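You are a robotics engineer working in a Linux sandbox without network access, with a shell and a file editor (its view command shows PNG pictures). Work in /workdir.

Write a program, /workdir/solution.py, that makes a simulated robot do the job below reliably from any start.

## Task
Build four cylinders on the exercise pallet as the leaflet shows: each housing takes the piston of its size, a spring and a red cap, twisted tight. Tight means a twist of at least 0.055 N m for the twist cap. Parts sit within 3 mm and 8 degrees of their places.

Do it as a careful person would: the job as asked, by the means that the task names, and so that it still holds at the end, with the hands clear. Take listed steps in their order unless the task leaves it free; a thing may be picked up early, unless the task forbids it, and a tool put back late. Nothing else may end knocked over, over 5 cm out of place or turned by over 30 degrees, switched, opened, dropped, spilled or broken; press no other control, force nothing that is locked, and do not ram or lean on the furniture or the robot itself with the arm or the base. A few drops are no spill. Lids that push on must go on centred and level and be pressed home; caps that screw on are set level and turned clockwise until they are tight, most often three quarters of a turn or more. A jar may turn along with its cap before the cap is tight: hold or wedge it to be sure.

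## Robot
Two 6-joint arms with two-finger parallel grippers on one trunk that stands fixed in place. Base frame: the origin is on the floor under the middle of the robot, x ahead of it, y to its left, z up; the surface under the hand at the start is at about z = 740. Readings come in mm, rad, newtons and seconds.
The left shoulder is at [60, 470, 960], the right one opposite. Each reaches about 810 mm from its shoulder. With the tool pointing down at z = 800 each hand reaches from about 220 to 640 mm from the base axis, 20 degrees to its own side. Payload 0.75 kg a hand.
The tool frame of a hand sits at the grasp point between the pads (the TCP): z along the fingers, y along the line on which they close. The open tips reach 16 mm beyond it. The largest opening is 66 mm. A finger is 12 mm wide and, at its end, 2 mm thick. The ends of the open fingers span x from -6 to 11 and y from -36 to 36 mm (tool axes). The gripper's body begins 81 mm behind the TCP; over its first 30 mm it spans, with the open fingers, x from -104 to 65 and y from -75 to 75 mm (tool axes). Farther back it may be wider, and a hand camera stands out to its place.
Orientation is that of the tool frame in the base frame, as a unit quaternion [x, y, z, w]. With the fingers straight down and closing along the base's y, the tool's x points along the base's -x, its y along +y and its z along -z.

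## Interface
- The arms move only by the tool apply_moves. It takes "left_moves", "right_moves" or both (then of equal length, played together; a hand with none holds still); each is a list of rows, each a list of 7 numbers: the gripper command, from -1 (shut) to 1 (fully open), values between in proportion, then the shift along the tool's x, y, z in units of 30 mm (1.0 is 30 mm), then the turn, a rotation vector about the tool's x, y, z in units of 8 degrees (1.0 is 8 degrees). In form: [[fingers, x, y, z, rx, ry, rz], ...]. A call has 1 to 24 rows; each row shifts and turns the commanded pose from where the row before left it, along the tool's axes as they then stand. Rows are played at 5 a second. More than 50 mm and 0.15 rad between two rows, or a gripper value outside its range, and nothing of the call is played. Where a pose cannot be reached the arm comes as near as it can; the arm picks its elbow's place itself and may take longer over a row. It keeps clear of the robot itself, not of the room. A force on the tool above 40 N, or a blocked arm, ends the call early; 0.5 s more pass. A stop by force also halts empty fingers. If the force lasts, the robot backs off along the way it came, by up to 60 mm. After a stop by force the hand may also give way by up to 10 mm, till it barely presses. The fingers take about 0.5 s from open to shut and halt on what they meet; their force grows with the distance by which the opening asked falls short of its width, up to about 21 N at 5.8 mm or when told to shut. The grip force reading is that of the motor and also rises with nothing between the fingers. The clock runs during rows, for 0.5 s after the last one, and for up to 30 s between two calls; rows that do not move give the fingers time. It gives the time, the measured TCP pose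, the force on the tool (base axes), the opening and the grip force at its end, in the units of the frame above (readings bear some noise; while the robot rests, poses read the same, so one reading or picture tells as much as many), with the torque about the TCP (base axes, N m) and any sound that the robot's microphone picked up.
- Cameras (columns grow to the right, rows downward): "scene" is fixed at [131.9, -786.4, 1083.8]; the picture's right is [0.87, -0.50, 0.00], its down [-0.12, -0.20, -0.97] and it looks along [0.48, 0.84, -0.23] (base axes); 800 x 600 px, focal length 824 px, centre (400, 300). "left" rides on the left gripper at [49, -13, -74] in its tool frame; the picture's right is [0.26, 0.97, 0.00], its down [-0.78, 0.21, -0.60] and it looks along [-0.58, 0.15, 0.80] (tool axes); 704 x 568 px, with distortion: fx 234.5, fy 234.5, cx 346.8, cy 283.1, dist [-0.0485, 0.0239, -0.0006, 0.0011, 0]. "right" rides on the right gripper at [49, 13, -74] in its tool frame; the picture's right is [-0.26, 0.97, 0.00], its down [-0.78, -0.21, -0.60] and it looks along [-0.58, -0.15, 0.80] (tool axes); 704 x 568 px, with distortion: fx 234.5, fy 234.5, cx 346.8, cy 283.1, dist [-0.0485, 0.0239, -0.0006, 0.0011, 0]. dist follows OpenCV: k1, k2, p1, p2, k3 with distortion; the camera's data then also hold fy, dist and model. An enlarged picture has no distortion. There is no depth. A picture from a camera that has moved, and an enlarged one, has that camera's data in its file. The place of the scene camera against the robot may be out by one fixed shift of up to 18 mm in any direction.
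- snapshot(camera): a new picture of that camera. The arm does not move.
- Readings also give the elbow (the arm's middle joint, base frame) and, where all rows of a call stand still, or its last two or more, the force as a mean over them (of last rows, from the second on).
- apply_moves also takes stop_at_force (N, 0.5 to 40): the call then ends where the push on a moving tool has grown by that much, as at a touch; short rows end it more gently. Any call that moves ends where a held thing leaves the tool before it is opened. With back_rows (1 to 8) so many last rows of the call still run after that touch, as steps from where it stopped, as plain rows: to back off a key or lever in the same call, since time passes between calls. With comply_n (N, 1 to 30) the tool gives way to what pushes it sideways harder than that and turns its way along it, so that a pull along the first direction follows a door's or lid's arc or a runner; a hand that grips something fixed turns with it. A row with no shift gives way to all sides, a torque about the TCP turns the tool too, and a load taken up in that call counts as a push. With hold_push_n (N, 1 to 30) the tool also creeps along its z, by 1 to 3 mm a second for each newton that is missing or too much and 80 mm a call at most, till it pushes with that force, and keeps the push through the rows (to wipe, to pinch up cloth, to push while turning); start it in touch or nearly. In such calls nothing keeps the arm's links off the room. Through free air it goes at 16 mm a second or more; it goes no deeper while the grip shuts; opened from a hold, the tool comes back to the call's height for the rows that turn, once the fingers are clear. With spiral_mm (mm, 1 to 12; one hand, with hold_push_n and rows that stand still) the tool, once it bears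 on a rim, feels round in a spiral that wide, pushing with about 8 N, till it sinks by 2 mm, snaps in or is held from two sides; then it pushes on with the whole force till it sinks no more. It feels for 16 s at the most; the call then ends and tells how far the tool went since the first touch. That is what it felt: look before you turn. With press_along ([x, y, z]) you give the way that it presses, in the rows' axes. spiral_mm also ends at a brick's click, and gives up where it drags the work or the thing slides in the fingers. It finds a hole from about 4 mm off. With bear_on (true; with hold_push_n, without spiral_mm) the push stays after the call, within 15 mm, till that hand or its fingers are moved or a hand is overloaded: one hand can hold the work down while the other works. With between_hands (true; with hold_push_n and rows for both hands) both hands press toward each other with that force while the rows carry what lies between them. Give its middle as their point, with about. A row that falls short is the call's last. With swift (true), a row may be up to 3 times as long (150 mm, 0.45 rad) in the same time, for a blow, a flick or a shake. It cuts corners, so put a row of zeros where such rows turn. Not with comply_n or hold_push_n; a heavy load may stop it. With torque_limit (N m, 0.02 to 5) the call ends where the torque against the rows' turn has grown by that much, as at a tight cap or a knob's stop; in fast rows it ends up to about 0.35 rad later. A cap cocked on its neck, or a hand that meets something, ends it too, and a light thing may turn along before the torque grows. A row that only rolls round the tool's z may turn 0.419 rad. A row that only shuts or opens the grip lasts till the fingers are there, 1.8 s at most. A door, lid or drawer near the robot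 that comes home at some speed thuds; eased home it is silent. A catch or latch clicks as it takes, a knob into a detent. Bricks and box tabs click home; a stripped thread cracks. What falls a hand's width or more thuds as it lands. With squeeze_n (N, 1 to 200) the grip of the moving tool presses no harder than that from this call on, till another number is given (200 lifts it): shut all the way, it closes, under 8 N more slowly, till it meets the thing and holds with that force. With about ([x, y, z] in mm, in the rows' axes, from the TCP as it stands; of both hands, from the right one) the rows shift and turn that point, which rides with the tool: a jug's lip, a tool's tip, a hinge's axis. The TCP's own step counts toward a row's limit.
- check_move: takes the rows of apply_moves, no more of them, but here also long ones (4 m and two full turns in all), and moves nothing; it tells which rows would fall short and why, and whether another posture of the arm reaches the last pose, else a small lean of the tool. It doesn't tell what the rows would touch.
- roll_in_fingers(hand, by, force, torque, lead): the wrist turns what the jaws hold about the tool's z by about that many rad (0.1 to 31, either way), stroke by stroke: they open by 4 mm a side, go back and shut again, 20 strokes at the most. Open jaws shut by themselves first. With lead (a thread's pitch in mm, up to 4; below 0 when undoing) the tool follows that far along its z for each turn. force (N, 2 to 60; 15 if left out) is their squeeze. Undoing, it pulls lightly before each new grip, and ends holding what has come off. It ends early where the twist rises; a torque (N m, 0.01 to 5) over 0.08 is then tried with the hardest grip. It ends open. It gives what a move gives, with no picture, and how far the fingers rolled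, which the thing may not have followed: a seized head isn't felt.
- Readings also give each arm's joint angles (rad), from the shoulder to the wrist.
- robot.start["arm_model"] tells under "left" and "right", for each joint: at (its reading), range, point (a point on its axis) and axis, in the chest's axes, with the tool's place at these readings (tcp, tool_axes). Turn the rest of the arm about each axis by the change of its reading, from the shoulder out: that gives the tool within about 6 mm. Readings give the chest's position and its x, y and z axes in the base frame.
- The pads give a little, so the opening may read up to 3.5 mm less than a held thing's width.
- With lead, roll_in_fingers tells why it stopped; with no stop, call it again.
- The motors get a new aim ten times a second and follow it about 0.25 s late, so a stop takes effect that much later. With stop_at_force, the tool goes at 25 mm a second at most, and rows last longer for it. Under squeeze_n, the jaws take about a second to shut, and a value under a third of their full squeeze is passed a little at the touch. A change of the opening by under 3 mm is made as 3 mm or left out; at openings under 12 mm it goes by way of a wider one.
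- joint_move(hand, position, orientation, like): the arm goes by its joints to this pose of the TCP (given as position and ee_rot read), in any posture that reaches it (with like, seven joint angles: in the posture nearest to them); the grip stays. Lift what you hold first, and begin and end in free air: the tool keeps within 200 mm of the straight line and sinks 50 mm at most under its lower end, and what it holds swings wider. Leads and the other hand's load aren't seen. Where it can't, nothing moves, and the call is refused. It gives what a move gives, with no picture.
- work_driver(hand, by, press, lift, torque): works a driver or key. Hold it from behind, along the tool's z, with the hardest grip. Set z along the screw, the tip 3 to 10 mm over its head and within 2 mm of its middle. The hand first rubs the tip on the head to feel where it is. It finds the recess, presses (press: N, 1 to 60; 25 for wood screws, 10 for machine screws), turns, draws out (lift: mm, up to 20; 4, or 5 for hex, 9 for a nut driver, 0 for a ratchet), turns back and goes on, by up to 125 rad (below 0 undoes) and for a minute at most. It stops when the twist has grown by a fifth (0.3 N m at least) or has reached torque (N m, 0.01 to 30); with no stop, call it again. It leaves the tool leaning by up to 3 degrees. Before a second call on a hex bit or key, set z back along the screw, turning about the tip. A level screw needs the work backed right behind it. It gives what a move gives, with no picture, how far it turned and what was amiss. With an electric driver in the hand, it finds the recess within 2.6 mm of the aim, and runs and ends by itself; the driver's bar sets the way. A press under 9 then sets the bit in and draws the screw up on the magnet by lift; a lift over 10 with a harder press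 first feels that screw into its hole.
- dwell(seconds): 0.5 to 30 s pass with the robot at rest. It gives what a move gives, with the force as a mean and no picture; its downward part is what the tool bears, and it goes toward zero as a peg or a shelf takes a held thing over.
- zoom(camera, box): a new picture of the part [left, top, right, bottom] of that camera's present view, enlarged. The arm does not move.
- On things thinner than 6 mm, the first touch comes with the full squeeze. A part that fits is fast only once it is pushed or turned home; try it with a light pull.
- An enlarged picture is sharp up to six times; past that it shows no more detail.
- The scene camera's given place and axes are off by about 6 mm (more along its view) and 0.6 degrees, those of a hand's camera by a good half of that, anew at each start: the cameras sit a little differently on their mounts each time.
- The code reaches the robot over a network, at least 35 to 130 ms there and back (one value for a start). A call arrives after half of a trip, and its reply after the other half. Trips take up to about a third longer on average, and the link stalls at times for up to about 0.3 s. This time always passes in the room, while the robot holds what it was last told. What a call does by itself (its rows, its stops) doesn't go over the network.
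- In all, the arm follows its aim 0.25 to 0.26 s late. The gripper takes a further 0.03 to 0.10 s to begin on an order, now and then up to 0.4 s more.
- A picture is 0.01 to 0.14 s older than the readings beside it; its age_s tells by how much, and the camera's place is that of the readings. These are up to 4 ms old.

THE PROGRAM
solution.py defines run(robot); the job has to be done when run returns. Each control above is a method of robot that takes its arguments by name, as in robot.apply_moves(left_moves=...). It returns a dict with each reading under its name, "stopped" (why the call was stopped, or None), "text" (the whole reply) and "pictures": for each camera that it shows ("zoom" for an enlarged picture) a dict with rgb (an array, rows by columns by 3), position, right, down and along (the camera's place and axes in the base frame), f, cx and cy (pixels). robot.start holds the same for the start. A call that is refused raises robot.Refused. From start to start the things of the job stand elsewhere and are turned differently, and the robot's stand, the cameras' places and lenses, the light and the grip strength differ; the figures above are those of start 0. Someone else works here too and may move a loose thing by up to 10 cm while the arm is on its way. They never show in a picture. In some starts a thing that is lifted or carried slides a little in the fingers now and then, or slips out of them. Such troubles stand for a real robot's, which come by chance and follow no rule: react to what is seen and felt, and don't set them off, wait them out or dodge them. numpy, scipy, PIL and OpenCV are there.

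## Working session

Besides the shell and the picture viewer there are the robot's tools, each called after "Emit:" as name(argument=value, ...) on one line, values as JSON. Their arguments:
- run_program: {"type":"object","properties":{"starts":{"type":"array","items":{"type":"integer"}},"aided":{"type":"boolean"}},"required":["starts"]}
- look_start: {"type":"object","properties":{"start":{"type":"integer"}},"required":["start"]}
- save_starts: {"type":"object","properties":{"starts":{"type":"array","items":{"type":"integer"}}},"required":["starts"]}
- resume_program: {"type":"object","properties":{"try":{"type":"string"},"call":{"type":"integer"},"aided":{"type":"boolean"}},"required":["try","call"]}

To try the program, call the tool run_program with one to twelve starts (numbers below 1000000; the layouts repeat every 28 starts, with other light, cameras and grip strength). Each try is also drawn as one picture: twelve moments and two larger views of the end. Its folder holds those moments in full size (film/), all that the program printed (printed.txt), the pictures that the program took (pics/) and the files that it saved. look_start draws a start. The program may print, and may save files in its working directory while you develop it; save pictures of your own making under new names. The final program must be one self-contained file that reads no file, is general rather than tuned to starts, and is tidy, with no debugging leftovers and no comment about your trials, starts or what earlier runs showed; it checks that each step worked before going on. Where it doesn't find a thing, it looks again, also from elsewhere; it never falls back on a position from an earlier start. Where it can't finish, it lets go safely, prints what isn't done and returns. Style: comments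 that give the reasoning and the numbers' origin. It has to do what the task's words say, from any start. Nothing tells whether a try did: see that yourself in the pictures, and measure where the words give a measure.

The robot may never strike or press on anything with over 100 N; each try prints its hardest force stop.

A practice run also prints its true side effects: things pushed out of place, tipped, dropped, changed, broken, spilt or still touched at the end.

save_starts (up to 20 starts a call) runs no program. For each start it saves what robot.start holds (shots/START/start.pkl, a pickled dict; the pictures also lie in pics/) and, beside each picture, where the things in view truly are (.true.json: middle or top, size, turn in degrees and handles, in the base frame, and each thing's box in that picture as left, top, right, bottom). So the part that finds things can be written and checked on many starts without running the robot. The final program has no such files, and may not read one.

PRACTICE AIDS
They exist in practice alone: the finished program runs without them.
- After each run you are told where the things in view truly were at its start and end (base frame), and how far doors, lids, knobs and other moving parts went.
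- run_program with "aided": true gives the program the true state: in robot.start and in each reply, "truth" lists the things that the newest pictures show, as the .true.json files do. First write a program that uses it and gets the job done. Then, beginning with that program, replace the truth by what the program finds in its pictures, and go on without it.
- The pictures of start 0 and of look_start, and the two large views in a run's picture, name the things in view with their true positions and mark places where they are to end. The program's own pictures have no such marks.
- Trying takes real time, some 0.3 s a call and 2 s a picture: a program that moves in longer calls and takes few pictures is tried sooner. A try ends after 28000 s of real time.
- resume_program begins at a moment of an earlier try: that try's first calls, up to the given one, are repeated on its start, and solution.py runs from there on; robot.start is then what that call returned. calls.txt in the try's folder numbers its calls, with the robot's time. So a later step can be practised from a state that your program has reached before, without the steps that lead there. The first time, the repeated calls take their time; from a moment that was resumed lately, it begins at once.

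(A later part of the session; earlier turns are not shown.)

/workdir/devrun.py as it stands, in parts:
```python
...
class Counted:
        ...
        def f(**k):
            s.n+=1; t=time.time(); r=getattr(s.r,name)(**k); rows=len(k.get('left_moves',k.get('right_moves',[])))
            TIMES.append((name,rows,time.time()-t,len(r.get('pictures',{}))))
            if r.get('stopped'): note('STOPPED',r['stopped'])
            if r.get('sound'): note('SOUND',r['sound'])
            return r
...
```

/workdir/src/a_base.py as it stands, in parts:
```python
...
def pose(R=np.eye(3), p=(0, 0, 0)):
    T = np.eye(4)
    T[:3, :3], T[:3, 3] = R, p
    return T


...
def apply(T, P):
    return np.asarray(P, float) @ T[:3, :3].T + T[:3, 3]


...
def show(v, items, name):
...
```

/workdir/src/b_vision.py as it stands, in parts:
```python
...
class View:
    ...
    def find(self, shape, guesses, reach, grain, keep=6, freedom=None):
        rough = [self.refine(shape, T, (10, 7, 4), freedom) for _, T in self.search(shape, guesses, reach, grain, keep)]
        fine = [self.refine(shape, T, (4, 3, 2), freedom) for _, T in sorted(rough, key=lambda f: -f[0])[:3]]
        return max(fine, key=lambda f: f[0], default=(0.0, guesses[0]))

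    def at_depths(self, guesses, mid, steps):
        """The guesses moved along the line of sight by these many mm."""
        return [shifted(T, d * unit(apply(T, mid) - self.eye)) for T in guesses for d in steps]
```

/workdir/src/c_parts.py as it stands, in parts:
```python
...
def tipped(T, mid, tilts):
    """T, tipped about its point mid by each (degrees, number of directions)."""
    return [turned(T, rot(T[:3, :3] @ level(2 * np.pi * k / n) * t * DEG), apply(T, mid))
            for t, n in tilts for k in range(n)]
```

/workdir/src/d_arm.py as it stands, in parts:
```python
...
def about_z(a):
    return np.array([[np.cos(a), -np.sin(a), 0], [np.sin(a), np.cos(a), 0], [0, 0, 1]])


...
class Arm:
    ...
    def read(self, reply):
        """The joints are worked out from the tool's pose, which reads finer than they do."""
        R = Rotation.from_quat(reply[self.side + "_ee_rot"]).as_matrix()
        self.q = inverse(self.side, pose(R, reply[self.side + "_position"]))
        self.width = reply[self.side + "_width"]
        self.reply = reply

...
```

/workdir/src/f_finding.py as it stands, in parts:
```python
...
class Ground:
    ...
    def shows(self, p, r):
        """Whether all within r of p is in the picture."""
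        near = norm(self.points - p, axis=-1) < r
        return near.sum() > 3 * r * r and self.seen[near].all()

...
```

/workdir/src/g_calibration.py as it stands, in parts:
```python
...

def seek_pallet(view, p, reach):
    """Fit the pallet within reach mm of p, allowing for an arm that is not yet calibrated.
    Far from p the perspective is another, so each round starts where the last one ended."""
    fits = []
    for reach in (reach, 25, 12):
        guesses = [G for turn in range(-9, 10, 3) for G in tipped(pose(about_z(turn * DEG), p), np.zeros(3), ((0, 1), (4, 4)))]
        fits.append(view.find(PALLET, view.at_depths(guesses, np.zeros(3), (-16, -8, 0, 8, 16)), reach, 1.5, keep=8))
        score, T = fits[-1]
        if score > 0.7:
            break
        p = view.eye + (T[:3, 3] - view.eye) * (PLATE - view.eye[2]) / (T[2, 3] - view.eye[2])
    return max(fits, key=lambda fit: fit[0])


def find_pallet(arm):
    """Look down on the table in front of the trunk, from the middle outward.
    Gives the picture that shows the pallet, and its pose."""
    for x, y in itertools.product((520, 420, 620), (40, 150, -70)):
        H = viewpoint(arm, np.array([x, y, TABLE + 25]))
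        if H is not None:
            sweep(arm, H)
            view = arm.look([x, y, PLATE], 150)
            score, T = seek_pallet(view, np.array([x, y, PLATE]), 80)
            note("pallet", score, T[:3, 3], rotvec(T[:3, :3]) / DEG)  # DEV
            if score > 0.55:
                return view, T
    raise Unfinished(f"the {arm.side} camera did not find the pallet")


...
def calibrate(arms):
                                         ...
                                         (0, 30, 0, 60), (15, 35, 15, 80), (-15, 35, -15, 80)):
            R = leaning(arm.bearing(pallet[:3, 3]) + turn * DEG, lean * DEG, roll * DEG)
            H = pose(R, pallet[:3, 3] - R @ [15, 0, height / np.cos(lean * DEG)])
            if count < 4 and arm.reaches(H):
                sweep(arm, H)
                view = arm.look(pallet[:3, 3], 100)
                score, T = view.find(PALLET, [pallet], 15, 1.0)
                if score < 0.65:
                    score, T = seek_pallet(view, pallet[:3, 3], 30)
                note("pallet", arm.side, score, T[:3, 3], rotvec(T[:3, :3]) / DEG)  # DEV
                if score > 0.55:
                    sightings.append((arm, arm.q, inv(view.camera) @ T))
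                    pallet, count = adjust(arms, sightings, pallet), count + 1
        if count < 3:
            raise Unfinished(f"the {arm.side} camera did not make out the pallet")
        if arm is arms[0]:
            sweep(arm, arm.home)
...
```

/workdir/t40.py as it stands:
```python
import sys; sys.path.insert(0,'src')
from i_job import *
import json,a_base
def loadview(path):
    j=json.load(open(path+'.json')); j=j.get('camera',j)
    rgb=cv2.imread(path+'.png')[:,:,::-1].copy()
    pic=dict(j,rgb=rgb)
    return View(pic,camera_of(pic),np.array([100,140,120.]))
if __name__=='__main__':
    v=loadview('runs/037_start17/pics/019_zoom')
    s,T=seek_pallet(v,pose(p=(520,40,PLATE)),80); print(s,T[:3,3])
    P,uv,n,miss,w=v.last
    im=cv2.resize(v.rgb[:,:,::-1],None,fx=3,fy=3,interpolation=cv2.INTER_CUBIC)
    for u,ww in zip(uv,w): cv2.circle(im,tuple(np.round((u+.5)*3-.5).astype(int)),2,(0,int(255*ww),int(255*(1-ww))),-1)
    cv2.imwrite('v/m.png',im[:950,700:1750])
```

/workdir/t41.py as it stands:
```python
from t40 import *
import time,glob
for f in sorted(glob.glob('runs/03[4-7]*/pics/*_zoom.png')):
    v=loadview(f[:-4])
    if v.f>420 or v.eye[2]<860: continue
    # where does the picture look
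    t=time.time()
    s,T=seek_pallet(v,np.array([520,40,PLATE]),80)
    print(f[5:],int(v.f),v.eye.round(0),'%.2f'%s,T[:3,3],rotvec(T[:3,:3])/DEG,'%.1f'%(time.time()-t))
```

```bash
cd /workdir; python3 - <<'E'
p='src/g_calibration.py'; s=open(p).read()
old=s[s.index('def seek_pallet'):s.index('def find_pallet')]
new='''def seek_pallet(view, places):
    """Fit the pallet near one of these places, allowing for an arm that is not yet calibrated."""
    def fit(p, reach):
        guesses = [G for turn in range(-9, 10, 3) for G in tipped(pose(about_z(turn * DEG), p), np.zeros(3), ((0, 1), (4, 4)))]
        score, T = view.find(PALLET, view.at_depths(guesses, np.zeros(3), (-14, -7, 0, 7, 14)), reach, 1.5, keep=8)
        # Two pockets alone would also fit one row further on, so most of the plate must show.
        return score * min(1, view.shows(apply(T, PALLET.top[:, :3])).mean() / 0.8), T

    score, T = max((fit(p, 45) for p in places), key=lambda f: f[0])
    # Away from where a search began the perspective is another, so it begins anew where it ended.
    again = fit(view.eye + (T[:3, 3] - view.eye) * (PLATE - view.eye[2]) / (T[2, 3] - view.eye[2]), 15)
    return max((score, T), again, key=lambda f: f[0])


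'''
s=s.replace(old,new).replace("seek_pallet(view, np.array([x, y, PLATE]), 80)","seek_pallet(view, [np.array([x, y + dy, PLATE]) for dy in (0, 50, -50)])").replace("seek_pallet(view, pallet[:3, 3], 30)","seek_pallet(view, [pallet[:3, 3]])")
open(p,'w').write(s)
E
sed -i 's/seek_pallet(v,np.array(\[520,40,PLATE\]),80)/seek_pallet(v,[np.array([520,40+d,PLATE]) for d in (0,50,-50)])/' t41.py; timeout 550 python3 t41.py; cat solution.py
```

```text
035_start17/pics/019_zoom.png 233 [471.  87. 964.] 0.79 [532.8  73.6 789.8] [ 0.7 -5.3 -4.2] 1.3
035_start17/pics/021_zoom.png 403 [442. 130. 951.] 0.82 [528.   74.9 793.7] [ 1.6 -5.9 -5.6] 1.1
035_start17/pics/024_zoom.png 361 [370.  82. 902.] 0.85 [508.4  55.7 796. ] [ 1.9 -2.7 -8.4] 1.2
035_start17/pics/028_zoom.png 348 [460. 206. 904.] 0.83 [526.3  84.4 784.8] [ 4.  -6.8 -3.5] 1.2
035_start17/pics/030_zoom.png 343 [450. 142. 934.] 0.81 [528.   70.5 797.6] [ 1.4 -6.  -6. ] 1.1
035_start17/pics/033_zoom.png 365 [429. 111. 934.] 0.82 [523.1  72.4 794.3] [ 1.8 -5.9 -5.9] 1.0
035_start17/pics/037_zoom.png 401 [426.  -1. 954.] 0.81 [520.9  88.8 792.8] [ 1.9  1.4 -1.3] 1.0
035_start17/pics/039_zoom.png 373 [468. -60. 900.] 0.78 [523.7  88.7 795.5] [ 1.9  1.5 -1.8] 0.9
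035_start17/pics/042_zoom.png 358 [372.  37. 901.] 0.77 [522.5  84.9 791. ] [ 1.9  1.2 -1.4] 1.1
035_start17/pics/044_zoom.png 366 [426.  26. 940.] 0.76 [521.1  87.6 793.1] [ 1.8  1.3 -1.4] 1.1
035_start17/pics/047_zoom.png 366 [446.  -9. 930.] 0.76 [520.8  88.4 792.2] [ 2.   1.6 -1.3] 0.9
035_start17/pics/049_zoom.png 405 [431. -36. 932.] 0.80 [523.2  88.2 794.4] [ 2.   1.5 -1.7] 1.1
035_start17/pics/052_zoom.png 384 [393.  -0. 935.] 0.78 [522.1  87.1 791.8] [ 2.   1.4 -1.4] 1.1
035_start3/pics/019_zoom.png 233 [456. 102. 958.] 0.81 [521.7  33.6 789.9] [ 0.2 -1.5 -2.8] 1.2
035_start3/pics/021_zoom.png 405 [434. 103. 949.] 0.85 [521.9  33.3 791.4] [ 0.7 -1.8 -2.8] 1.1
035_start3/pics/024_zoom.png 361 [380.  56. 900.] 0.85 [518.4  30.7 791. ] [ 1.7 -0.9 -3.2] 1.1
035_start3/pics/028_zoom.png 367 [468. 169. 899.] 0.85 [522.4  37.1 789.3] [ 1.2 -2.8 -1.6] 1.1
035_start3/pics/030_zoom.png 352 [454. 112. 931.] 0.82 [521.8  33.7 790.8] [ 0.7 -1.9 -2.7] 1.2
035_start3/pics/033_zoom.png 356 [436.  79. 935.] 0.84 [522.2  33.7 791.5] [ 0.8 -1.8 -2.7] 1.1
035_start3/pics/037_zoom.png 398 [432. -35. 953.] 0.83 [523.4  41.3 792.3] [-0.1 -2.2  2.4] 1.2
035_start3/pics/039_zoom.png 379 [475. -92. 900.] 0.82 [519.7  41.8 788.6] [-0.7 -2.6  2.2] 1.1
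035_start3/pics/042_zoom.png 379 [379.   9. 902.] 0.81 [519.4  46.3 797.2] [-0.4 -1.9  3.4] 1.2
035_start3/pics/044_zoom.png 366 [435.  -4. 939.] 0.79 [522.4  40.  791.9] [-0.3 -2.4  2.3] 1.2
035_start3/pics/047_zoom.png 368 [455. -39. 934.] 0.77 [522.7  43.1 793.3] [-0.2 -2.   2.5] 1.1
037_start17/pics/019_zoom.png 254 [438. -52. 967.] 0.77 [522.5  90.4 794. ] [ 2.3  1.1 -1.5] 1.4
037_start17/pics/021_zoom.png 281 [426.  24. 942.] 0.76 [519.9  88.4 792.4] [ 2.   1.8 -1.3] 1.0
037_start17/pics/024_zoom.png 250 [ 468. -118.  991.] 0.49 [524.6  91.1 796. ] [ 2.   0.6 -1.8] 1.6
037_start17/pics/026_zoom.png 250 [370. -33. 986.] 0.70 [521.4  87.5 791.6] [ 1.8  1.3 -1.5] 1.7
037_start17/pics/028_zoom.png 256 [357.  44. 966.] 0.77 [518.6  87.1 789.1] [ 1.7  1.8 -1.3] 1.3
037_start17/pics/031_zoom.png 233 [ 375. -122.  995.] 0.58 [524.7  87.6 795.6] [ 1.9  1.1 -1.8] 2.1
037_start17/pics/033_zoom.png 287 [504. -66. 942.] 0.62 [523.6  91.5 797. ] [ 2.4  1.  -1.4] 0.9
037_start17/pics/035_zoom.png 294 [496.  14. 912.] 0.44 [521.1  89.6 795.2] [ 2.1  1.4 -1.2] 0.6
037_start17/pics/038_zoom.png 271 [ 518. -143.  965.] 0.61 [525.8  93.1 799.7] [ 2.3  0.7 -1.7] 0.9
import sys; sys.path.insert(0,'/workdir')
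import devrun
def run(robot): devrun.main(robot,stop='3')
```

```bash
cd /workdir; sed -i "s/stop='3'/stop='1'/" solution.py
```

```text
(no output)
```

Emit:
run_program(starts=[17])

```text
start 17: the program ran to its end; ended at 478 s after 369 calls; force stops 0; side effects: none; picture: runs/038_start17/film.png
truly, at the start (base frame, mm): narrow housing middle [634.0, 345.0, 760.0], turned -45.0 degrees; narrow piston middle [482.0, 318.0, 760.0], turned -82.0 degrees; piston spring middle [481.0, -115.0, 756.0], turned 17.0 degrees; wide housing middle [664.0, 236.0, 760.0], turned -171.0 degrees; wide piston middle [525.0, 482.0, 760.0], turned -93.0 degrees; piston spring middle [680.0, -275.0, 747.0], turned -90.0 degrees; wide housing middle [637.0, 436.0, 760.0], turned -42.0 degrees; wide piston middle [593.0, 280.0, 760.0], turned -134.0 degrees; piston spring middle [497.0, -209.0, 756.0], turned 129.0 degrees; wide housing middle [453.0, 386.0, 758.0], turned 128.0 degrees; wide piston middle [475.0, 466.0, 760.0], turned 62.0 degrees; piston spring middle [445.0, -297.0, 747.0], turned 91.0 degrees; twist cap middle [610.0, -76.0, 762.0], turned -90.0 degrees; twist cap middle [610.0, -145.0, 762.0], turned -65.0 degrees; twist cap middle [610.0, -215.0, 762.0], turned -40.0 degrees; twist cap middle [610.0, -285.0, 762.0], turned -15.0 degrees
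truly, at the end (base frame, mm): narrow housing middle [577.0, 118.0, 801.0], turned -54.0 degrees; narrow piston middle [482.0, 318.0, 760.0], turned -82.0 degrees; piston spring middle [481.0, -115.0, 756.0], turned 17.0 degrees; wide housing middle [573.0, 53.0, 805.0], turned -179.0 degrees; wide piston middle [525.0, 482.0, 760.0], turned -93.0 degrees; piston spring middle [680.0, -275.0, 747.0], turned -90.0 degrees; wide housing middle [637.0, 436.0, 760.0], turned -42.0 degrees; wide piston middle [593.0, 280.0, 760.0], turned -134.0 degrees; piston spring middle [497.0, -209.0, 756.0], turned 129.0 degrees; wide housing middle [453.0, 386.0, 758.0], turned 128.0 degrees; wide piston middle [475.0, 466.0, 760.0], turned 62.0 degrees; piston spring middle [445.0, -297.0, 747.0], turned 91.0 degrees; twist cap middle [610.0, -76.0, 762.0], turned -90.0 degrees; twist cap middle [610.0, -145.0, 762.0], turned -65.0 degrees; twist cap middle [610.0, -215.0, 762.0], turned -40.0 degrees; twist cap middle [610.0, -285.0, 762.0], turned -15.0 degrees
dir/src/i_job.py", line 374, in work
    self.fill(pocket, LEAFLET[pocket][step])
    ~~~~~~~~~^^^^^^^^^^^^^^^^^^^^^^^^^^^^^^^
  File "/workdir/src/i_job.py", line 349, in fill
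    self.take(self.seek(kind), pocket)
              ~~~~~~~~~^^^^^^
  File "/workdir/src/i_job.py", line 145, in seek
    raise Unfinished(f"no {kind.name} was found")
g_calibration.Unfinished: no yellow housing was found

calls 369 real 572
```

Emit:
run_program(starts=[3])

```text
start 3: the program ran to its end; ended at 424 s after 310 calls; force stops 0; side effects: none; picture: runs/039_start3/film.png
truly, at the start (base frame, mm): narrow housing middle [456.0, 254.0, 758.0], turned 127.0 degrees; narrow piston middle [639.0, 257.0, 760.0], turned -17.0 degrees; piston spring middle [673.0, -90.0, 748.0], turned 0.0 degrees; wide housing middle [601.0, 170.0, 760.0], turned -77.0 degrees; wide piston middle [438.0, 315.0, 747.0], turned 39.0 degrees; piston spring middle [558.0, -171.0, 756.0], turned -122.0 degrees; wide housing middle [483.0, 424.0, 760.0], turned -31.0 degrees; wide piston middle [587.0, 469.0, 748.0], turned -35.0 degrees; piston spring middle [427.0, -280.0, 748.0], turned -157.0 degrees; wide housing middle [604.0, 324.0, 760.0], turned 118.0 degrees; wide piston middle [566.0, 253.0, 760.0], turned -173.0 degrees; piston spring middle [472.0, -233.0, 756.0], turned -53.0 degrees; twist cap middle [610.0, -126.0, 762.0], turned -90.0 degrees; twist cap middle [610.0, -195.0, 762.0], turned -65.0 degrees; twist cap middle [610.0, -265.0, 762.0], turned -40.0 degrees; twist cap middle [610.0, -335.0, 762.0], turned -15.0 degrees
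truly, at the end (base frame, mm): narrow housing middle [576.0, 67.0, 801.0], turned -90.0 degrees; narrow piston middle [639.0, 257.0, 760.0], turned -17.0 degrees; piston spring middle [673.0, -90.0, 748.0], turned 0.0 degrees; wide housing middle [576.0, -1.0, 801.0], turned -135.0 degrees; wide piston middle [438.0, 315.0, 747.0], turned 39.0 degrees; piston spring middle [558.0, -171.0, 756.0], turned -122.0 degrees; wide housing middle [483.0, 424.0, 760.0], turned -31.0 degrees; wide piston middle [587.0, 469.0, 748.0], turned -35.0 degrees; piston spring middle [427.0, -280.0, 748.0], turned -157.0 degrees; wide piston middle [566.0, 253.0, 760.0], turned -173.0 degrees; piston spring middle [472.0, -233.0, 756.0], turned -53.0 degrees; twist cap middle [610.0, -126.0, 762.0], turned -90.0 degrees; twist cap middle [610.0, -195.0, 762.0], turned -65.0 degrees; twist cap middle [610.0, -265.0, 762.0], turned -40.0 degrees; twist cap middle [610.0, -335.0, 762.0], turned -15.0 degrees; exercise pallet middle [521.0, 34.0, 772.0], turned -90.0 degrees
dir/src/i_job.py", line 374, in work
    self.fill(pocket, LEAFLET[pocket][step])
    ~~~~~~~~~^^^^^^^^^^^^^^^^^^^^^^^^^^^^^^^
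  File "/workdir/src/i_job.py", line 349, in fill
    self.take(self.seek(kind), pocket)
              ~~~~~~~~~^^^^^^
  File "/workdir/src/i_job.py", line 145, in seek
    raise Unfinished(f"no {kind.name} was found")
g_calibration.Unfinished: no yellow housing was found

calls 310 real 559
```

```bash
cd /workdir; ls -la --time-style=full-iso runs/03[89]*/solution.py runs/03[89]*/log.txt; cut -c1-170 runs/038*/log.txt
```

```text
-rw-r--r-- 1 agent agent 21956 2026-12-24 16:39:44.222547778 +0000 runs/038_start17/log.txt
-rw-r--r-- 1 agent agent   100 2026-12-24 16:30:11.104700723 +0000 runs/038_start17/solution.py
-rw-r--r-- 1 agent agent 19566 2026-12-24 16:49:46.755850773 +0000 runs/039_start3/log.txt
-rw-r--r-- 1 agent agent   100 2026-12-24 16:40:26.234909478 +0000 runs/039_start3/solution.py
#4 fingers right 0.88 [-0.5  0.4  3.2]
#6 fingers right 0.83 [-0.   0.5  2.2]
#11 fingers left 0.91 [1.7 0.4 4. ]
#13 fingers left 0.92 [1.9 0.3 3.8]
#16 pallet 0.77 [520.4  88.7 796.1] [ 2.3  1.2 -1.6]
#18 pallet right 0.79 [524.9  78.2 796.5] [ 0.  -0.4 -0.7]
#20 pallet right 0.79 [522.8  81.3 792.9] [ 0.2 -0.3  0. ]
#22 pallet right 0.82 [522.4  80.  793. ] [-0.   0.1 -0.1]
#24 pallet right 0.81 [522.5  79.9 792.6] [-0.1  0.1 -0.3]
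#27 pallet 0.79 [531.9  74.3 796.1] [ 1.1 -5.2 -4.6]
#29 pallet left 0.81 [515.6  85.5 793.8] [ 0.  -0.7  0.2]
#31 pallet left 0.82 [516.1  86.5 793.2] [ 0.4 -0.2  0.4]
#33 pallet left 0.83 [515.9  84.4 793.4] [-0.3 -0.4  0.2]
#36 pallet left 0.84 [514.4  83.5 793.7] [-0.2 -0.1  0.5]
#36 calibrated 0.38 [514.3  86.3 792.7] 0.67 [array([ 0.8, -0. ,  0.2, -1.3,  0.2, -1.6,  0.4,  0.2, -0. ]), array([ 1.8,  0.1, -0.3, -3.6,  3.9, -3.5,  0.1, -0.1, -0.1])
#36 ===== 0 far left t 60 real 56
#36   travel left [457.  324.1 901.5] lift 0 rows 14 q [-0.4  0.2  1.8  0.1  0.9  0.1]
#39   recognise green housing 0.73 [444.  387.1 758.8] tilt 17.20 low 740.94
#40   recognise blue piston 0.83 [586.1 282.2 760.1] tilt 0.34 low 747.86
#41   recognise brass piston 0.75 [472.2 319.2 765.1] tilt 0.85 low 752.78
#41   travel left [615.  325.4 901.5] lift 0 rows 9 q [-0.3  0.7  1.   0.1  1.2  0.1]
#44   recognise yellow housing 0.83 [657.  240.3 761.3] tilt 0.22 low 748.74
#45   recognise silver housing 0.74 [625.1 349.1 762. ] tilt 0.06 low 749.51
#45   travel left [617.1 366.3 901.5] lift 0 rows 3 q [-0.2  0.7  1.   0.1  1.2  0.1]
#48   recognise green housing 0.76 [627.7 440.6 761.5] tilt 0.12 low 748.98
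#49   recognise silver housing 0.75 [625.1 349.4 762.3] tilt 0.07 low 749.75
#49  grasp left cost 0.18 lean 20.00 pitch 20.00 way [ 0.6  0.1 -1. ] open 56
#49   travel left [600.6 346.4 802.9] lift 0 rows 6 q [-0.3  0.6  1.5  0.   0.6  0.1]
#51   watch silver housing 0.83 moved [ 0.1  0.7 -0.5] tilt 0.34 low 749.16
#53     home [-0.4  0.1  0.4]
#54   watch silver housing 0.77 moved [-0.2  0.3 -0.7] tilt 0.27 low 748.51
#55   shut miss [-0.1 -0.1  1.1] w 38.80
#56   travel left [555.9 124.3 831.4] lift 0.05 rows 11 q [-0.6  0.8  1.   0.1  0.9  0.1]
#58   held 0.71 slid [-0.7  0.1  0.4] swung 0.52 pitch 19.66 w 38.80
#58     pallet 0.63 [-1.1  1.2  1. ]
#60     home [0.7 0.5 0.7]
#60   entry [0.7 0.5 0.7] tilt [ 3.9 -0.1]
#61     lower 4.61 lag -0.70 [569.3 121.8 808.5]
#62     lower 2.81 lag -0.50 [570.2 121.5 806.7]
#63     lower 2.11 lag -0.19 [570.9 121.  806. ]
#64     lower 0.73 lag 0.53 [570.6 120.9 804.6]
#65     lower 0.50 lag 1.30 [571.1 120.6 804.4]
#66     lower 0.50 lag 2.30 [571.2 120.5 804.4]
#67     lower 0.41 lag 3.21 [571.4 120.6 804.3]
#68   held 0.72 slid [ 0.1 -0.  -0.1] swung 0.10 pitch 19.74 w 38.80
#68     pallet 0.43 [ 0.8 -0.4 -1.4]
#68   down [ 0.5 -0.   1.8] sunk 2.01 tilt [3.9 0. ]
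#69   travel left [555.4 124.7 831.5] lift 0 rows 3 q [-0.6  0.8  1.   0.1  1.   0.1]
#71   held 0.69 slid [-0.   0.1 -0. ] swung 0.22 pitch 19.77 w 38.80
#71     pallet 0.76 [0.2 0.2 0.5]
#73     home [-2.6  0.5  0.9]
#74     home [ 2.3  1.  -0. ]
#75     home [-0.1 -0.5 -0.3]
#75   entry [-0.1 -0.5 -0.3] tilt [3.9 0. ]
#76     lower 3.91 lag -0.42 [570.9 120.6 807.2]
#77     lower 3.51 lag 0.64 [571.3 120.4 806.8]
#78     lower 2.16 lag 0.33 [571.8 120.1 805.5]
#79     lower 2.06 lag 1.86 [572.  120.  805.4]
#80     lower 2.46 lag 4.12 [572.7 119.6 805.8]
#81   held 0.71 slid [ 0.6 -0.1 -0.2] swung 1.52 pitch 21.21 w 38.90
#81     pallet 0.41 [-0.4  0.  -0.2]
#81   down [1.1 0.2 2.7] sunk 1.10 tilt [5.5 0.4]
#82   travel left [555.6 124.5 831.4] lift 0 rows 3 q [-0.6  0.8  1.1  0.1  0.9  0.1]
#84   held 0.69 slid [ 0.4  0.1 -0.2] swung 1.08 pitch 22.29 w 38.80
#84     pallet 0.69 [0.4 0.2 0.3]
#86     home [0.9 0.9 0.8]
#87     home [ 1.   0.  -0.4]
#87   entry [ 1.   0.  -0.4] tilt [ 3.4 -0.1]
#88     lower 3.79 lag -0.50 [571.  120.  806.9]
#89     lower 2.42 lag -0.54 [571.2 119.7 805.5]
#90     lower 2.03 lag 1.61 [571.8 119.8 805.1]
#91     lower 1.94 lag 3.34 [572.  119.8 805. ]
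#92   held 0.72 slid [ 0.  -0.1 -0. ] swung 0.27 pitch 22.29 w 38.80
#92     pallet 0.39 [-0.5  0.1 -0.7]
#92   down [ 0.5 -0.1  2.7] sunk 1.17 tilt [3.6 0.1]
#93   travel left [555.8 124.4 831.4] lift 0 rows 2 q [-0.6  0.8  1.1  0.1  0.9  0.1]
#95   held 0.71 slid [-0.   0.1 -0. ] swung 0.24 pitch 22.31 w 38.80
#95     pallet 0.67 [ 0.6 -0.2  0.1]
#97     home [-1.2  0.7 -0. ]
#98     home [ 1.5 -1.  -0.6]
#99     home [ 0.  -0.4  0.4]
#99   entry [ 0.  -0.4  0.4] tilt [ 4.  -0.1]
#100     lower 4.58 lag -0.47 [571.7 120.1 807.4]
#101     lower 2.42 lag -0.64 [572.2 120.1 805.2]
#102     lower 2.32 lag 1.90 [572.4 120.1 805.1]
#103     lower 2.22 lag 3.80 [572.4 120.  805. ]
#104   held 0.71 slid [-0.  -0.1  0. ] swung 0.29 pitch 22.29 w 38.80
#104     pallet 0.38 [-0.6  0.4 -0.6]
#104   down [0.6 0.3 2.8] sunk 1.05 tilt [4.2 0.2]
#105   travel left [338.1  84.7 779. ] lift 0.10 rows 36 q [-0.9  0.9  1.1 -0.1  1.4  2.7]
#108   held 0.71 slid [0. 0. 0.] swung 0.04 pitch 22.33 w 38.80
#110     lower 3.65 lag 0.29 [336.7  87.7 757.8]
#111     lower 1.04 lag -0.31 [336.5  87.6 755.2]
#112     lower 0.12 lag -0.21 [336.9  87.5 754.3]
#112   set down 0.12 tilt 0.28
#114   travel left [343.7 105.2 901.5] lift 0 rows 30 q [-0.9  0.3  1.6  0.1  0.9  0.1]
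#118   recognise silver housing 0.79 [338.   86.5 753.5] tilt 0.05 low 740.97
#119   recognise black spring 0.12 [457.5 -35.2 760.5] tilt 94.95 low 752.81
#120   recognise black spring 0.13 [511.6 231.3 672.3] tilt 94.38 low 664.82
#120  grasp left cost 0.22 lean 20.00 pitch 20.00 way [ 0.5 -0.4 -1. ] open 56
#120   travel left [316.9 101.6 794.1] lift 0 rows 32 q [-0.9  0.8  1.3 -0.1  1.3  2.9]
#123   watch silver housing 0.77 moved [-0.1  0.2 -1.3] tilt 0.37 low 739.55
#125     home [0.9 0.6 0.7]
#126   watch silver housing 0.77 moved [-0.2  0.5 -0.3] tilt 0.28 low 739.28
#127   shut miss [ 1.2 -0.9  1. ] w 38.60
#128   travel left [553.7 125.8 831.6] lift 0.10 rows 38 q [-0.6  0.8  1.   0.1  1.   0. ]
#131   held 0.69 slid [ 0.3 -0.  -0.3] swung 0.17 pitch 19.47 w 38.60
#131     pallet 0.61 [ 0.3 -0.1 -0.2]
#133     home [-0.6  0.4 -0. ]
#133   entry [-0.6  0.4 -0. ] tilt [4.2 0.2]
#134     lower 5.23 lag 0.60 [568.7 121.6 807.9]
#135     lower 2.83 lag 0.20 [570.  121.6 805.5]
#136     lower 2.83 lag 1.20 [570.1 121.6 805.5]
#137     lower 1.59 lag 0.96 [570.3 121.1 804.3]
#138     lower 1.59 lag 1.39 [570.4 120.9 804.3]
#139     lower 1.48 lag 2.67 [570.5 120.8 804.2]
#140   held 0.72 slid [ 0.1 -0.1 -0.1] swung 0.17 pitch 19.60 w 38.60
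#140     pallet 0.46 [-2.   0.4  3.2]
#140   down [ 2.1  0.6 -1.7] sunk 5.57 tilt [4.4 0.5]
#143     pallet 0.59 [ 0.9 -0.1 -2.1]
#143  seated? silver housing 0.70 [ 0.9 -0.9 -0.3] tilt 0.11 n 389
#143 ===== 0 far right t 199 real 204
#143   travel left [640.1 263.1 899.9] lift 0 rows 7 q [-0.4  0.8  0.8  0.1  1.2  0.1]
#146   recognise yellow housing 0.80 [656.6 240.  762. ] tilt 0.14 low 749.43
#147   recognise black spring 0.25 [675.4 250.1 729.7] tilt 92.88 low 722.33
#148   recognise black spring 0.19 [609.2 183.3 778.3] tilt 88.59 low 771.08
#148  grasp left cost 0.49 lean 30.00 pitch 30.00 way [ 0.6 -0.  -1. ] open 56
#148   travel left [632.2 240.7 802.7] lift 0 rows 8 q [-0.4  0.8  1.3 -0.1  0.5  0.3]
#150   watch yellow housing 0.82 moved [ 0.3  0.9 -0.9] tilt 0.34 low 748.51
#152     home [-2.3  0.5 -1. ]
#153     home [1.9 0.2 0.1]
#154   watch yellow housing 0.84 moved [-0.3  0.2 -0.3] tilt 0.20 low 748.22
#155   shut miss [ 2.2 -0.7  0.5] w 38.80
#156   travel left [558.8  55.9 830.8] lift 0.05 rows 10 q [-0.7  0.9  1.   0.1  0.8  0.1]
#158   held 0.83 slid [-0.4  0.1  0.3] swung 0.34 pitch 30.53 w 38.60
#158     pallet 0.45 [-5.5  5.   9.3]
#160     home [ 1.7  0.3 17.1]
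#161     home [-1.8 -0.1  0.4]
#162     home [ 1.1 -1.6 -0.1]
#163     home [ 0.7 -1.5 -0.7]
#164     home [0.1 0.3 0.2]
#164   entry [0.1 0.3 0.2] tilt [ 3.  -0.3]
#165     lower 5.74 lag 0.90 [566.9  55.4 817.4]
#166     lower 3.85 lag 1.01 [568.3  55.  815.6]
#167     lower 1.65 lag 0.20 [569.1  54.8 813.4]
#168     lower -1.11 lag -1.33 [569.   55.5 810.6]
#169   held 0.81 slid [ 0.1 -0.1 -0.2] swung 0.13 pitch 30.63 w 38.60
#169     pallet 0.12 [0. 0. 0.]
#169   down [ 0.3  0.6 -1. ] sunk 4.87 tilt [ 3.2 -0.2]
#172     pallet 0.26 [0. 0. 0.]
#172  seated? yellow housing 0.83 [ 1.1 -0.4 -5.8] tilt 9.22 n 394
#172   travel left [330. 329. 900.] lift 0 rows 14 q [-0.5 -0.1  2.1  0.1  1.  -0.4]
#173   travel right [537.5   4.5 890.3] lift 0 rows 15 q [ 0.8  0.9  0.8  0.   1.  -0. ]
#176   recognise black spring 0.15 [601.4 -70.3 737.7] tilt 85.59 low 730.20
#176   GONE yellow housing [567.6  56.  804.7]
#176   travel right [477.2  20.8 898.3] lift 0 rows 4 q [0.8 0.9 0.6 0.  1.2 0. ]
#178   travel right [ 330. -329.  900.] lift 0 rows 14 q [ 0.5 -0.   2.1  0.   1.1  0.5]
#179   travel left [566.7 144.9 901.5] lift 0 rows 14 q [-0.6  0.9  0.7  0.1  1.4  0.1]
#181   travel left [330. 329. 900.] lift 0 rows 14 q [-0.5 -0.1  2.1  0.1  1.  -0.4]
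#182   travel right [551.8 -47.2 898.3] lift 0 rows 15 q [0.7 0.9 0.6 0.  1.3 0. ]
#185   recognise red cap 0.84 [606.  -73.9 761.8] tilt 0.29 low 757.68
#185   travel right [587.8  -8.4 878.2] lift 0 rows 6 q [ 0.7  0.9  0.9  0.   0.7 -0. ]
#187   travel right [ 330. -329.  900.] lift 0 rows 15 q [ 0.5 -0.   2.1  0.   1.1  0.5]
#188   travel left [457.  324.1 901.5] lift 0 rows 6 q [-0.4  0.2  1.8  0.1  0.9  0.1]
#190   travel left [615.  325.4 901.5] lift 0 rows 9 q [-0.3  0.7  1.   0.1  1.2  0.1]
#192   travel left [449.2 471.3 901.5] lift 0 rows 10 q [-0.   0.1  2.   0.1  0.9  0.1]
#195   recognise blue piston 0.71 [464.6 468.2 761. ] tilt 0.47 low 748.75
#196   recognise blue piston 0.78 [515.  485.1 761.7] tilt 0.65 low 749.42
#197   recognise black spring 0.16 [504.3 551.8 728.3] tilt 102.24 low 719.66
#198   recognise black spring 0.18 [497.7 602.  711.8] tilt 87.78 low 704.50
#198   travel left [608.9 473.1 901.5] lift 0 rows 8 q [-0.   0.6  1.2  0.1  1.1  0.1]
#200   travel left [330. 329. 900.] lift 0 rows 12 q [-0.5 -0.1  2.1  0.1  1.  -0.4]
#201   travel right [ 469.  -150.7  902. ] lift 0 rows 9 q [ 0.6  0.5  1.3  0.   1.1 -0. ]
#204   recognise black spring 0.52 [ 493.4 -208.5  756.1] tilt 0.60 low 747.32
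#205   recognise black spring 0.14 [607.4 -62.4 733.4] tilt 93.29 low 726.02
#206   recognise black spring 0.58 [ 476.1 -114.6  755.6] tilt 0.34 low 746.87
#207   recognise black spring 0.12 [ 604.2 -135.1  737.2] tilt 85.68 low 729.65
#208   recognise black spring 0.13 [ 624.8 -215.2  711.8] tilt 90.32 low 704.91
#208   travel right [ 604.9 -161.8  898.3] lift 0 rows 6 q [0.5 0.8 0.9 0.  1.1 0. ]
#211   recognise red cap 0.79 [ 606.3 -213.3  762.3] tilt 0.67 low 758.15
#212   recognise red cap 0.82 [ 605.5 -143.5  762. ] tilt 0.42 low 757.90
#213   recognise blue piston 0.00 [ 808.9 -220.2  688.6] tilt 106.64 low 681.04
#214   recognise black spring 0.17 [ 702.3 -195.8  757.8] tilt 88.25 low 750.59
#215   recognise black spring 0.19 [ 784.  -196.4  707.9] tilt 84.30 low 700.29
#215   travel right [ 466.4 -300.7  902. ] lift 0 rows 9 q [ 0.4  0.2  1.7  0.   1.  -0. ]
#218   recognise black spring 0.12 [ 607.4 -273.9  733.3] tilt 91.82 low 726.22
#219   recognise black spring 0.74 [ 441.4 -296.2  744.2] tilt 90.26 low 737.31
#220   recognise black spring 0.12 [ 624.7 -187.1  713.8] tilt 97.82 low 705.80
#221   recognise black spring 0.18 [ 494.9 -367.2  751.7] tilt 84.03 low 743.95
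#222   recognise black spring 0.17 [ 505.8 -406.2  740.4] tilt 84.18 low 732.57
#222   travel right [ 624.6 -298.5  902. ] lift 0 rows 9 q [0.3 0.8 0.8 0.  1.3 0. ]
#225   recognise red cap 0.84 [ 606.9 -282.3  761.7] tilt 3.23 low 756.80
#226   recognise black spring 0.80 [ 677.5 -272.   745. ] tilt 89.40 low 737.98
#227   recognise black spring 0.13 [ 596.4 -156.3  754.8] tilt 91.10 low 747.64
#227   travel right [ 330. -329.  900.] lift 0 rows 12 q [ 0.5 -0.   2.1  0.   1.1  0.5]
#228   travel left [443.3 597.2 901.5] lift 0 rows 11 q [0.3 0.1 1.9 0.1 0.9 0.1]
#231   recognise black spring 0.20 [503.3 585.3 705. ] tilt 86.61 low 697.50
#232   recognise black spring 0.19 [504.8 668.7 689.4] tilt 85.29 low 681.75
#233   recognise black spring 0.18 [491.9 614.7 728. ] tilt 89.87 low 721.14
#234   recognise black spring 0.12 [405.1 695.  732.6] tilt 88.74 low 725.60
#235   recognise black spring 0.09 [561.4 681.7 767. ] tilt 96.38 low 759.14
#236   recognise black spring 0.12 [328.6 721.7 682.9] tilt 101.04 low 674.33
#237   recognise black spring 0.10 [517.4 689.  750.9] tilt 95.19 low 743.18
#238   recognise black spring 0.09 [507.1 690.4 747.6] tilt 94.50 low 739.91
#239   recognise black spring 0.12 [382.9 698.  728. ] tilt 84.87 low 720.25
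#240   recognise black spring 0.09 [531.9 673.5 781.7] tilt 94.80 low 773.97
#241   recognise black spring 0.15 [649.7 453.6 623.6] tilt 77.08 low 614.95
#242   recognise black spring 0.17 [529.6 476.9 699.7] tilt 81.67 low 691.53
#242   travel left [604.2 600.1 901.5] lift 0 rows 8 q [0.2 0.6 1.1 0.1 1.2 0.1]
#245   recognise blue piston 0.00 [616.6 583.1 764.9] tilt 97.28 low 756.49
#246   recognise blue piston 0.00 [592.9 582.9 757.6] tilt 92.58 low 748.44
#247   recognise black spring 0.11 [604.1 685.  761.7] tilt 90.85 low 754.65
#248   recognise black spring 0.14 [556.8 707.7 718.3] tilt 107.85 low 708.93
#249   recognise black spring 0.12 [767.6 720.8 693.3] tilt 87.40 low 686.09
#250   recognise black spring 0.14 [662.4 480.9 701. ] tilt 92.07 low 693.94
#251   recognise black spring 0.12 [584.9 683.7 763.5] tilt 91.32 low 756.25
#252   recognise black spring 0.10 [699.  686.3 762.5] tilt 84.69 low 754.74
#253   recognise black spring 0.14 [524.2 723.  681.6] tilt 82.83 low 673.62
#254   recognise black spring 0.22 [622.5 415.4 493.7] tilt 97.33 low 485.65
#254   travel left [330. 329. 900.] lift 0 rows 14 q [-0.5 -0.1  2.1  0.1  1.  -0.4]
#255   travel right [ 463.2 -429.4  902. ] lift 0 rows 7 q [ 0.1  0.1  1.9  0.   0.9 -0. ]
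#258   recognise black spring 0.17 [ 503.2 -433.6  723.3] tilt 92.31 low 716.02
#259   recognise black spring 0.17 [ 493.2 -468.   752.9] tilt 83.49 low 744.95
#260   recognise black spring 0.18 [ 528.9 -511.3  760.7] tilt 96.01 low 752.86
#260   travel right [ 622.7 -427.3  902. ] lift 0 rows 8 q [0.1 0.7 1.  0.  1.2 0. ]
#263   recognise blue piston 0.55 [ 599.  -414.2  751.7] tilt 93.29 low 742.66
#264   recognise blue piston 0.36 [ 624.6 -410.   747.2] tilt 96.42 low 738.64
#265   recognise black spring 0.17 [ 664.2 -524.2  725.1] tilt 87.62 low 717.82
#265   travel right [347.   58.8 900.7] lift 0 rows 20 q [1.1 0.8 0.9 0.  1.2 0. ]
#267   travel right [ 330. -329.  900.] lift 0 rows 14 q [ 0.5 -0.   2.1  0.   1.1  0.5]
#268   travel left [342.  283.3 901.5] lift 0 rows 9 q [-0.6 -0.1  2.1  0.1  0.8  0.1]
#270   travel left [330. 329. 900.] lift 0 rows 9 q [-0.5 -0.1  2.1  0.1  1.  -0.4]
#271   travel right [ 352.2 -111.2  902. ] lift 0 rows 12 q [ 0.9  0.3  1.6  0.   1.  -0. ]
#273   travel right [ 330. -329.  900.] lift 0 rows 12 q [ 0.5 -0.   2.1  0.   1.1  0.5]
#274   travel left [330.2 460.5 901.5] lift 0 rows 6 q [-0.1 -0.3  2.4  0.   0.8  0.1]
#277   recognise black spring 0.21 [494.2 421.9 705.6] tilt 83.56 low 697.77
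#277   travel left [330. 329. 900.] lift 0 rows 6 q [-0.5 -0.1  2.1  0.1  1.  -0.4]
#278   travel right [ 349.  -292.2  902. ] lift 0 rows 8 q [ 0.5 -0.1  2.1  0.   0.9 -0. ]
#280   travel right [ 330. -329.  900.] lift 0 rows 8 q [ 0.5 -0.   2.1  0.   1.1  0.5]
#281   travel left [621.8 126.9 893.6] lift 0 rows 13 q [-0.6  0.9  0.7  0.1  1.   0.1]
#282 LAG left [ -1.1 -25.3  39.1  -4.4 -24.7  -1.1] [-0.6  0.9  0.7  0.1  1.   0.1]
#283   travel left [457.  324.1 901.5] lift 0 rows 11 q [-0.4  0.2  1.8  0.1  0.9  0.1]
#285   travel left [615.  325.4 901.5] lift 0 rows 9 q [-0.3  0.7  1.   0.1  1.2  0.1]
#287   travel left [449.2 471.3 901.5] lift 0 rows 10 q [-0.   0.1  2.   0.1  0.9  0.1]
#290   recognise black spring 0.15 [501.7 550.7 734.6] tilt 101.47 low 726.00
#291   recognise black spring 0.18 [499.3 603.9 707.9] tilt 88.59 low 700.71
#291   travel left [608.9 473.1 901.5] lift 0 rows 8 q [-0.   0.6  1.2  0.1  1.1  0.1]
#293   travel left [330. 329. 900.] lift 0 rows 12 q [-0.5 -0.1  2.1  0.1  1.  -0.4]
#294   travel right [ 469.  -150.7  902. ] lift 0 rows 9 q [ 0.6  0.5  1.3  0.   1.1 -0. ]
#297   recognise black spring 0.16 [ 618.5 -135.9  721.1] tilt 90.14 low 714.19
#298   recognise black spring 0.16 [602.1 -66.2 743.7] tilt 91.39 low 736.55
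#299   recognise black spring 0.16 [ 609.9 -212.3  732.7] tilt 91.84 low 725.61
#299   travel right [ 604.9 -161.8  898.3] lift 0 rows 6 q [0.5 0.8 0.9 0.  1.1 0. ]
#302   recognise blue piston 0.00 [ 816.4 -222.1  680.5] tilt 103.93 low 673.04
#303   recognise black spring 0.20 [ 757.  -196.8  693.4] tilt 87.81 low 686.18
#304   recognise black spring 0.20 [ 804.  -196.3  690. ] tilt 3.09 low 680.89
#304   travel right [ 466.4 -300.7  902. ] lift 0 rows 9 q [ 0.4  0.2  1.7  0.   1.  -0. ]
#307   recognise black spring 0.15 [ 614.1 -273.9  731.6] tilt 88.04 low 724.55
#308   recognise black spring 0.18 [ 494.2 -367.1  752.9] tilt 84.03 low 745.24
#309   recognise black spring 0.23 [ 512.2 -420.5  711.2] tilt 87.19 low 703.99
#309   travel right [ 624.6 -298.5  902. ] lift 0 rows 9 q [0.3 0.8 0.8 0.  1.3 0. ]
#312   recognise black spring 0.13 [ 597.2 -156.2  755.4] tilt 88.30 low 748.35
#312   travel right [ 330. -329.  900.] lift 0 rows 12 q [ 0.5 -0.   2.1  0.   1.1  0.5]
#313   travel left [443.3 597.2 901.5] lift 0 rows 11 q [0.3 0.1 1.9 0.1 0.9 0.1]
#316   recognise black spring 0.18 [494.3 615.8 725.6] tilt 89.65 low 718.51
#317   recognise black spring 0.17 [502.6 667.4 695.2] tilt 79.89 low 687.00
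#318   recognise black spring 0.14 [375.4 724.4 677.5] tilt 93.26 low 670.00
#319   recognise black spring 0.12 [407.1 684.6 759.8] tilt 95.40 low 752.20
#320   recognise black spring 0.10 [438.2 683.4 760.9] tilt 87.68 low 753.60
#321   recognise black spring 0.08 [529.2 695.3 737. ] tilt 89.41 low 729.89
#322   recognise black spring 0.09 [497.6 688.2 754.2] tilt 93.97 low 746.58
#323   recognise black spring 0.15 [320.6 736.8 655.1] tilt 71.26 low 645.64
#324   recognise black spring 0.12 [564.4 494.4 719.9] tilt 76.93 low 711.11
#325   recognise black spring 0.10 [579.3 685.6 759.7] tilt 91.39 low 752.55
#326   recognise black spring 0.09 [570.1 687.4 755.9] tilt 86.26 low 748.46
#326   travel left [604.2 600.1 901.5] lift 0 rows 8 q [0.2 0.6 1.1 0.1 1.2 0.1]
#329   recognise blue piston 0.00 [616.2 583.2 765.9] tilt 96.73 low 757.36
#330   recognise blue piston 0.00 [593.1 583.  756.7] tilt 92.52 low 747.59
#331   recognise black spring 0.13 [564.5 715.4 697.2] tilt 86.87 low 689.71
#332   recognise black spring 0.12 [778.8 723.5 689.1] tilt 85.59 low 681.52
#333   recognise black spring 0.11 [617.7 709.4 714.5] tilt 92.54 low 707.09
#334   recognise black spring 0.14 [647.4 489.4 738.6] tilt 104.22 low 729.70
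#335   recognise black spring 0.11 [695.5 686.4 764.4] tilt 95.19 low 756.69
#336   recognise black spring 0.14 [611.1 718.3 694.5] tilt 93.74 low 687.14
#337   recognise black spring 0.23 [627.1 410.2 480.8] tilt 97.58 low 472.81
#338   recognise black spring 0.20 [485.  733.8 664.3] tilt 111.70 low 654.59
#339   recognise black spring 0.11 [681.8 715.9 701.6] tilt 90.65 low 694.54
#339   travel left [330. 329. 900.] lift 0 rows 14 q [-0.5 -0.1  2.1  0.1  1.  -0.4]
#340   travel right [ 463.2 -429.4  902. ] lift 0 rows 7 q [ 0.1  0.1  1.9  0.   0.9 -0. ]
#343   recognise black spring 0.17 [ 508.5 -474.6  724.3] tilt 87.94 low 717.05
#344   recognise black spring 0.19 [ 501.3 -438.1  729.5] tilt 92.66 low 722.24
#345   recognise black spring 0.16 [ 527.6 -511.5  759.6] tilt 96.39 low 751.67
#345   travel right [ 622.7 -427.3  902. ] lift 0 rows 9 q [0.1 0.7 1.  0.  1.2 0. ]
#348   recognise blue piston 0.44 [ 625.1 -408.   755.4] tilt 92.16 low 746.14
#349   recognise black spring 0.18 [ 667.5 -526.2  719.2] tilt 88.09 low 712.05
#349   travel right [347.   58.8 900.7] lift 0 rows 20 q [1.1 0.8 0.9 0.  1.2 0. ]
#351   travel right [ 330. -329.  900.] lift 0 rows 14 q [ 0.5 -0.   2.1  0.   1.1  0.5]
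#352   travel left [342.  283.3 901.5] lift 0 rows 9 q [-0.6 -0.1  2.1  0.1  0.8  0.1]
#355   recognise black spring 0.15 [511.8 381.4 666.9] tilt 92.59 low 659.67
#356   recognise black spring 0.13 [422.5 173.3 756.5] tilt 96.21 low 748.63
#356   travel left [330. 329. 900.] lift 0 rows 9 q [-0.5 -0.1  2.1  0.1  1.  -0.4]
#357   travel right [ 352.2 -111.2  902. ] lift 0 rows 12 q [ 0.9  0.3  1.6  0.   1.  -0. ]
#359   travel right [ 330. -329.  900.] lift 0 rows 12 q [ 0.5 -0.   2.1  0.   1.1  0.5]
#360   travel left [330.2 460.5 901.5] lift 0 rows 6 q [-0.1 -0.3  2.4  0.   0.8  0.1]
#363   recognise black spring 0.21 [495.7 422.5 703.4] tilt 95.49 low 695.55
#363   travel left [330. 329. 900.] lift 0 rows 6 q [-0.5 -0.1  2.1  0.1  1.  -0.4]
#364   travel right [ 349.  -292.2  902. ] lift 0 rows 8 q [ 0.5 -0.1  2.1  0.   0.9 -0. ]
#366   travel right [ 330. -329.  900.] lift 0 rows 8 q [ 0.5 -0.   2.1  0.   1.1  0.5]
#367   travel left [621.8 126.9 893.6] lift 0 rows 13 q [-0.6  0.9  0.7  0.1  1.   0.1]
#369 Traceback (most recent call last):
  File "/workdir/devrun.py", line 45, in main
    (work or Job.work)(job); print('DONE')
    ~~~~~~~~~~~~~~~~~~^^^^^
  File "/workdir/src/i_job.py", line 374, in work
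    self.fill(pocket, LEAFLET[pocket][step])
    ~~~~~~~~~^^^^^^^^^^^^^^^^^^^^^^^^^^^^^^^
  File "/workdir/src/i_job.py", line 349, in fill
    self.take(self.seek(kind), pocket)
              ~~~~~~~~~^^^^^^
  File "/workdir/src/i_job.py", line 145, in seek
    raise Unfinished(f"no {kind.name} was found")
g_calibration.Unfinished: no yellow housing was found

#369 apply_moves 178 rows 1432 time 286.09
#369 zoom 143 rows 0 time 158.50
#369 snapshot 48 rows 0 time 53.88
#369 cpu 76.65
```

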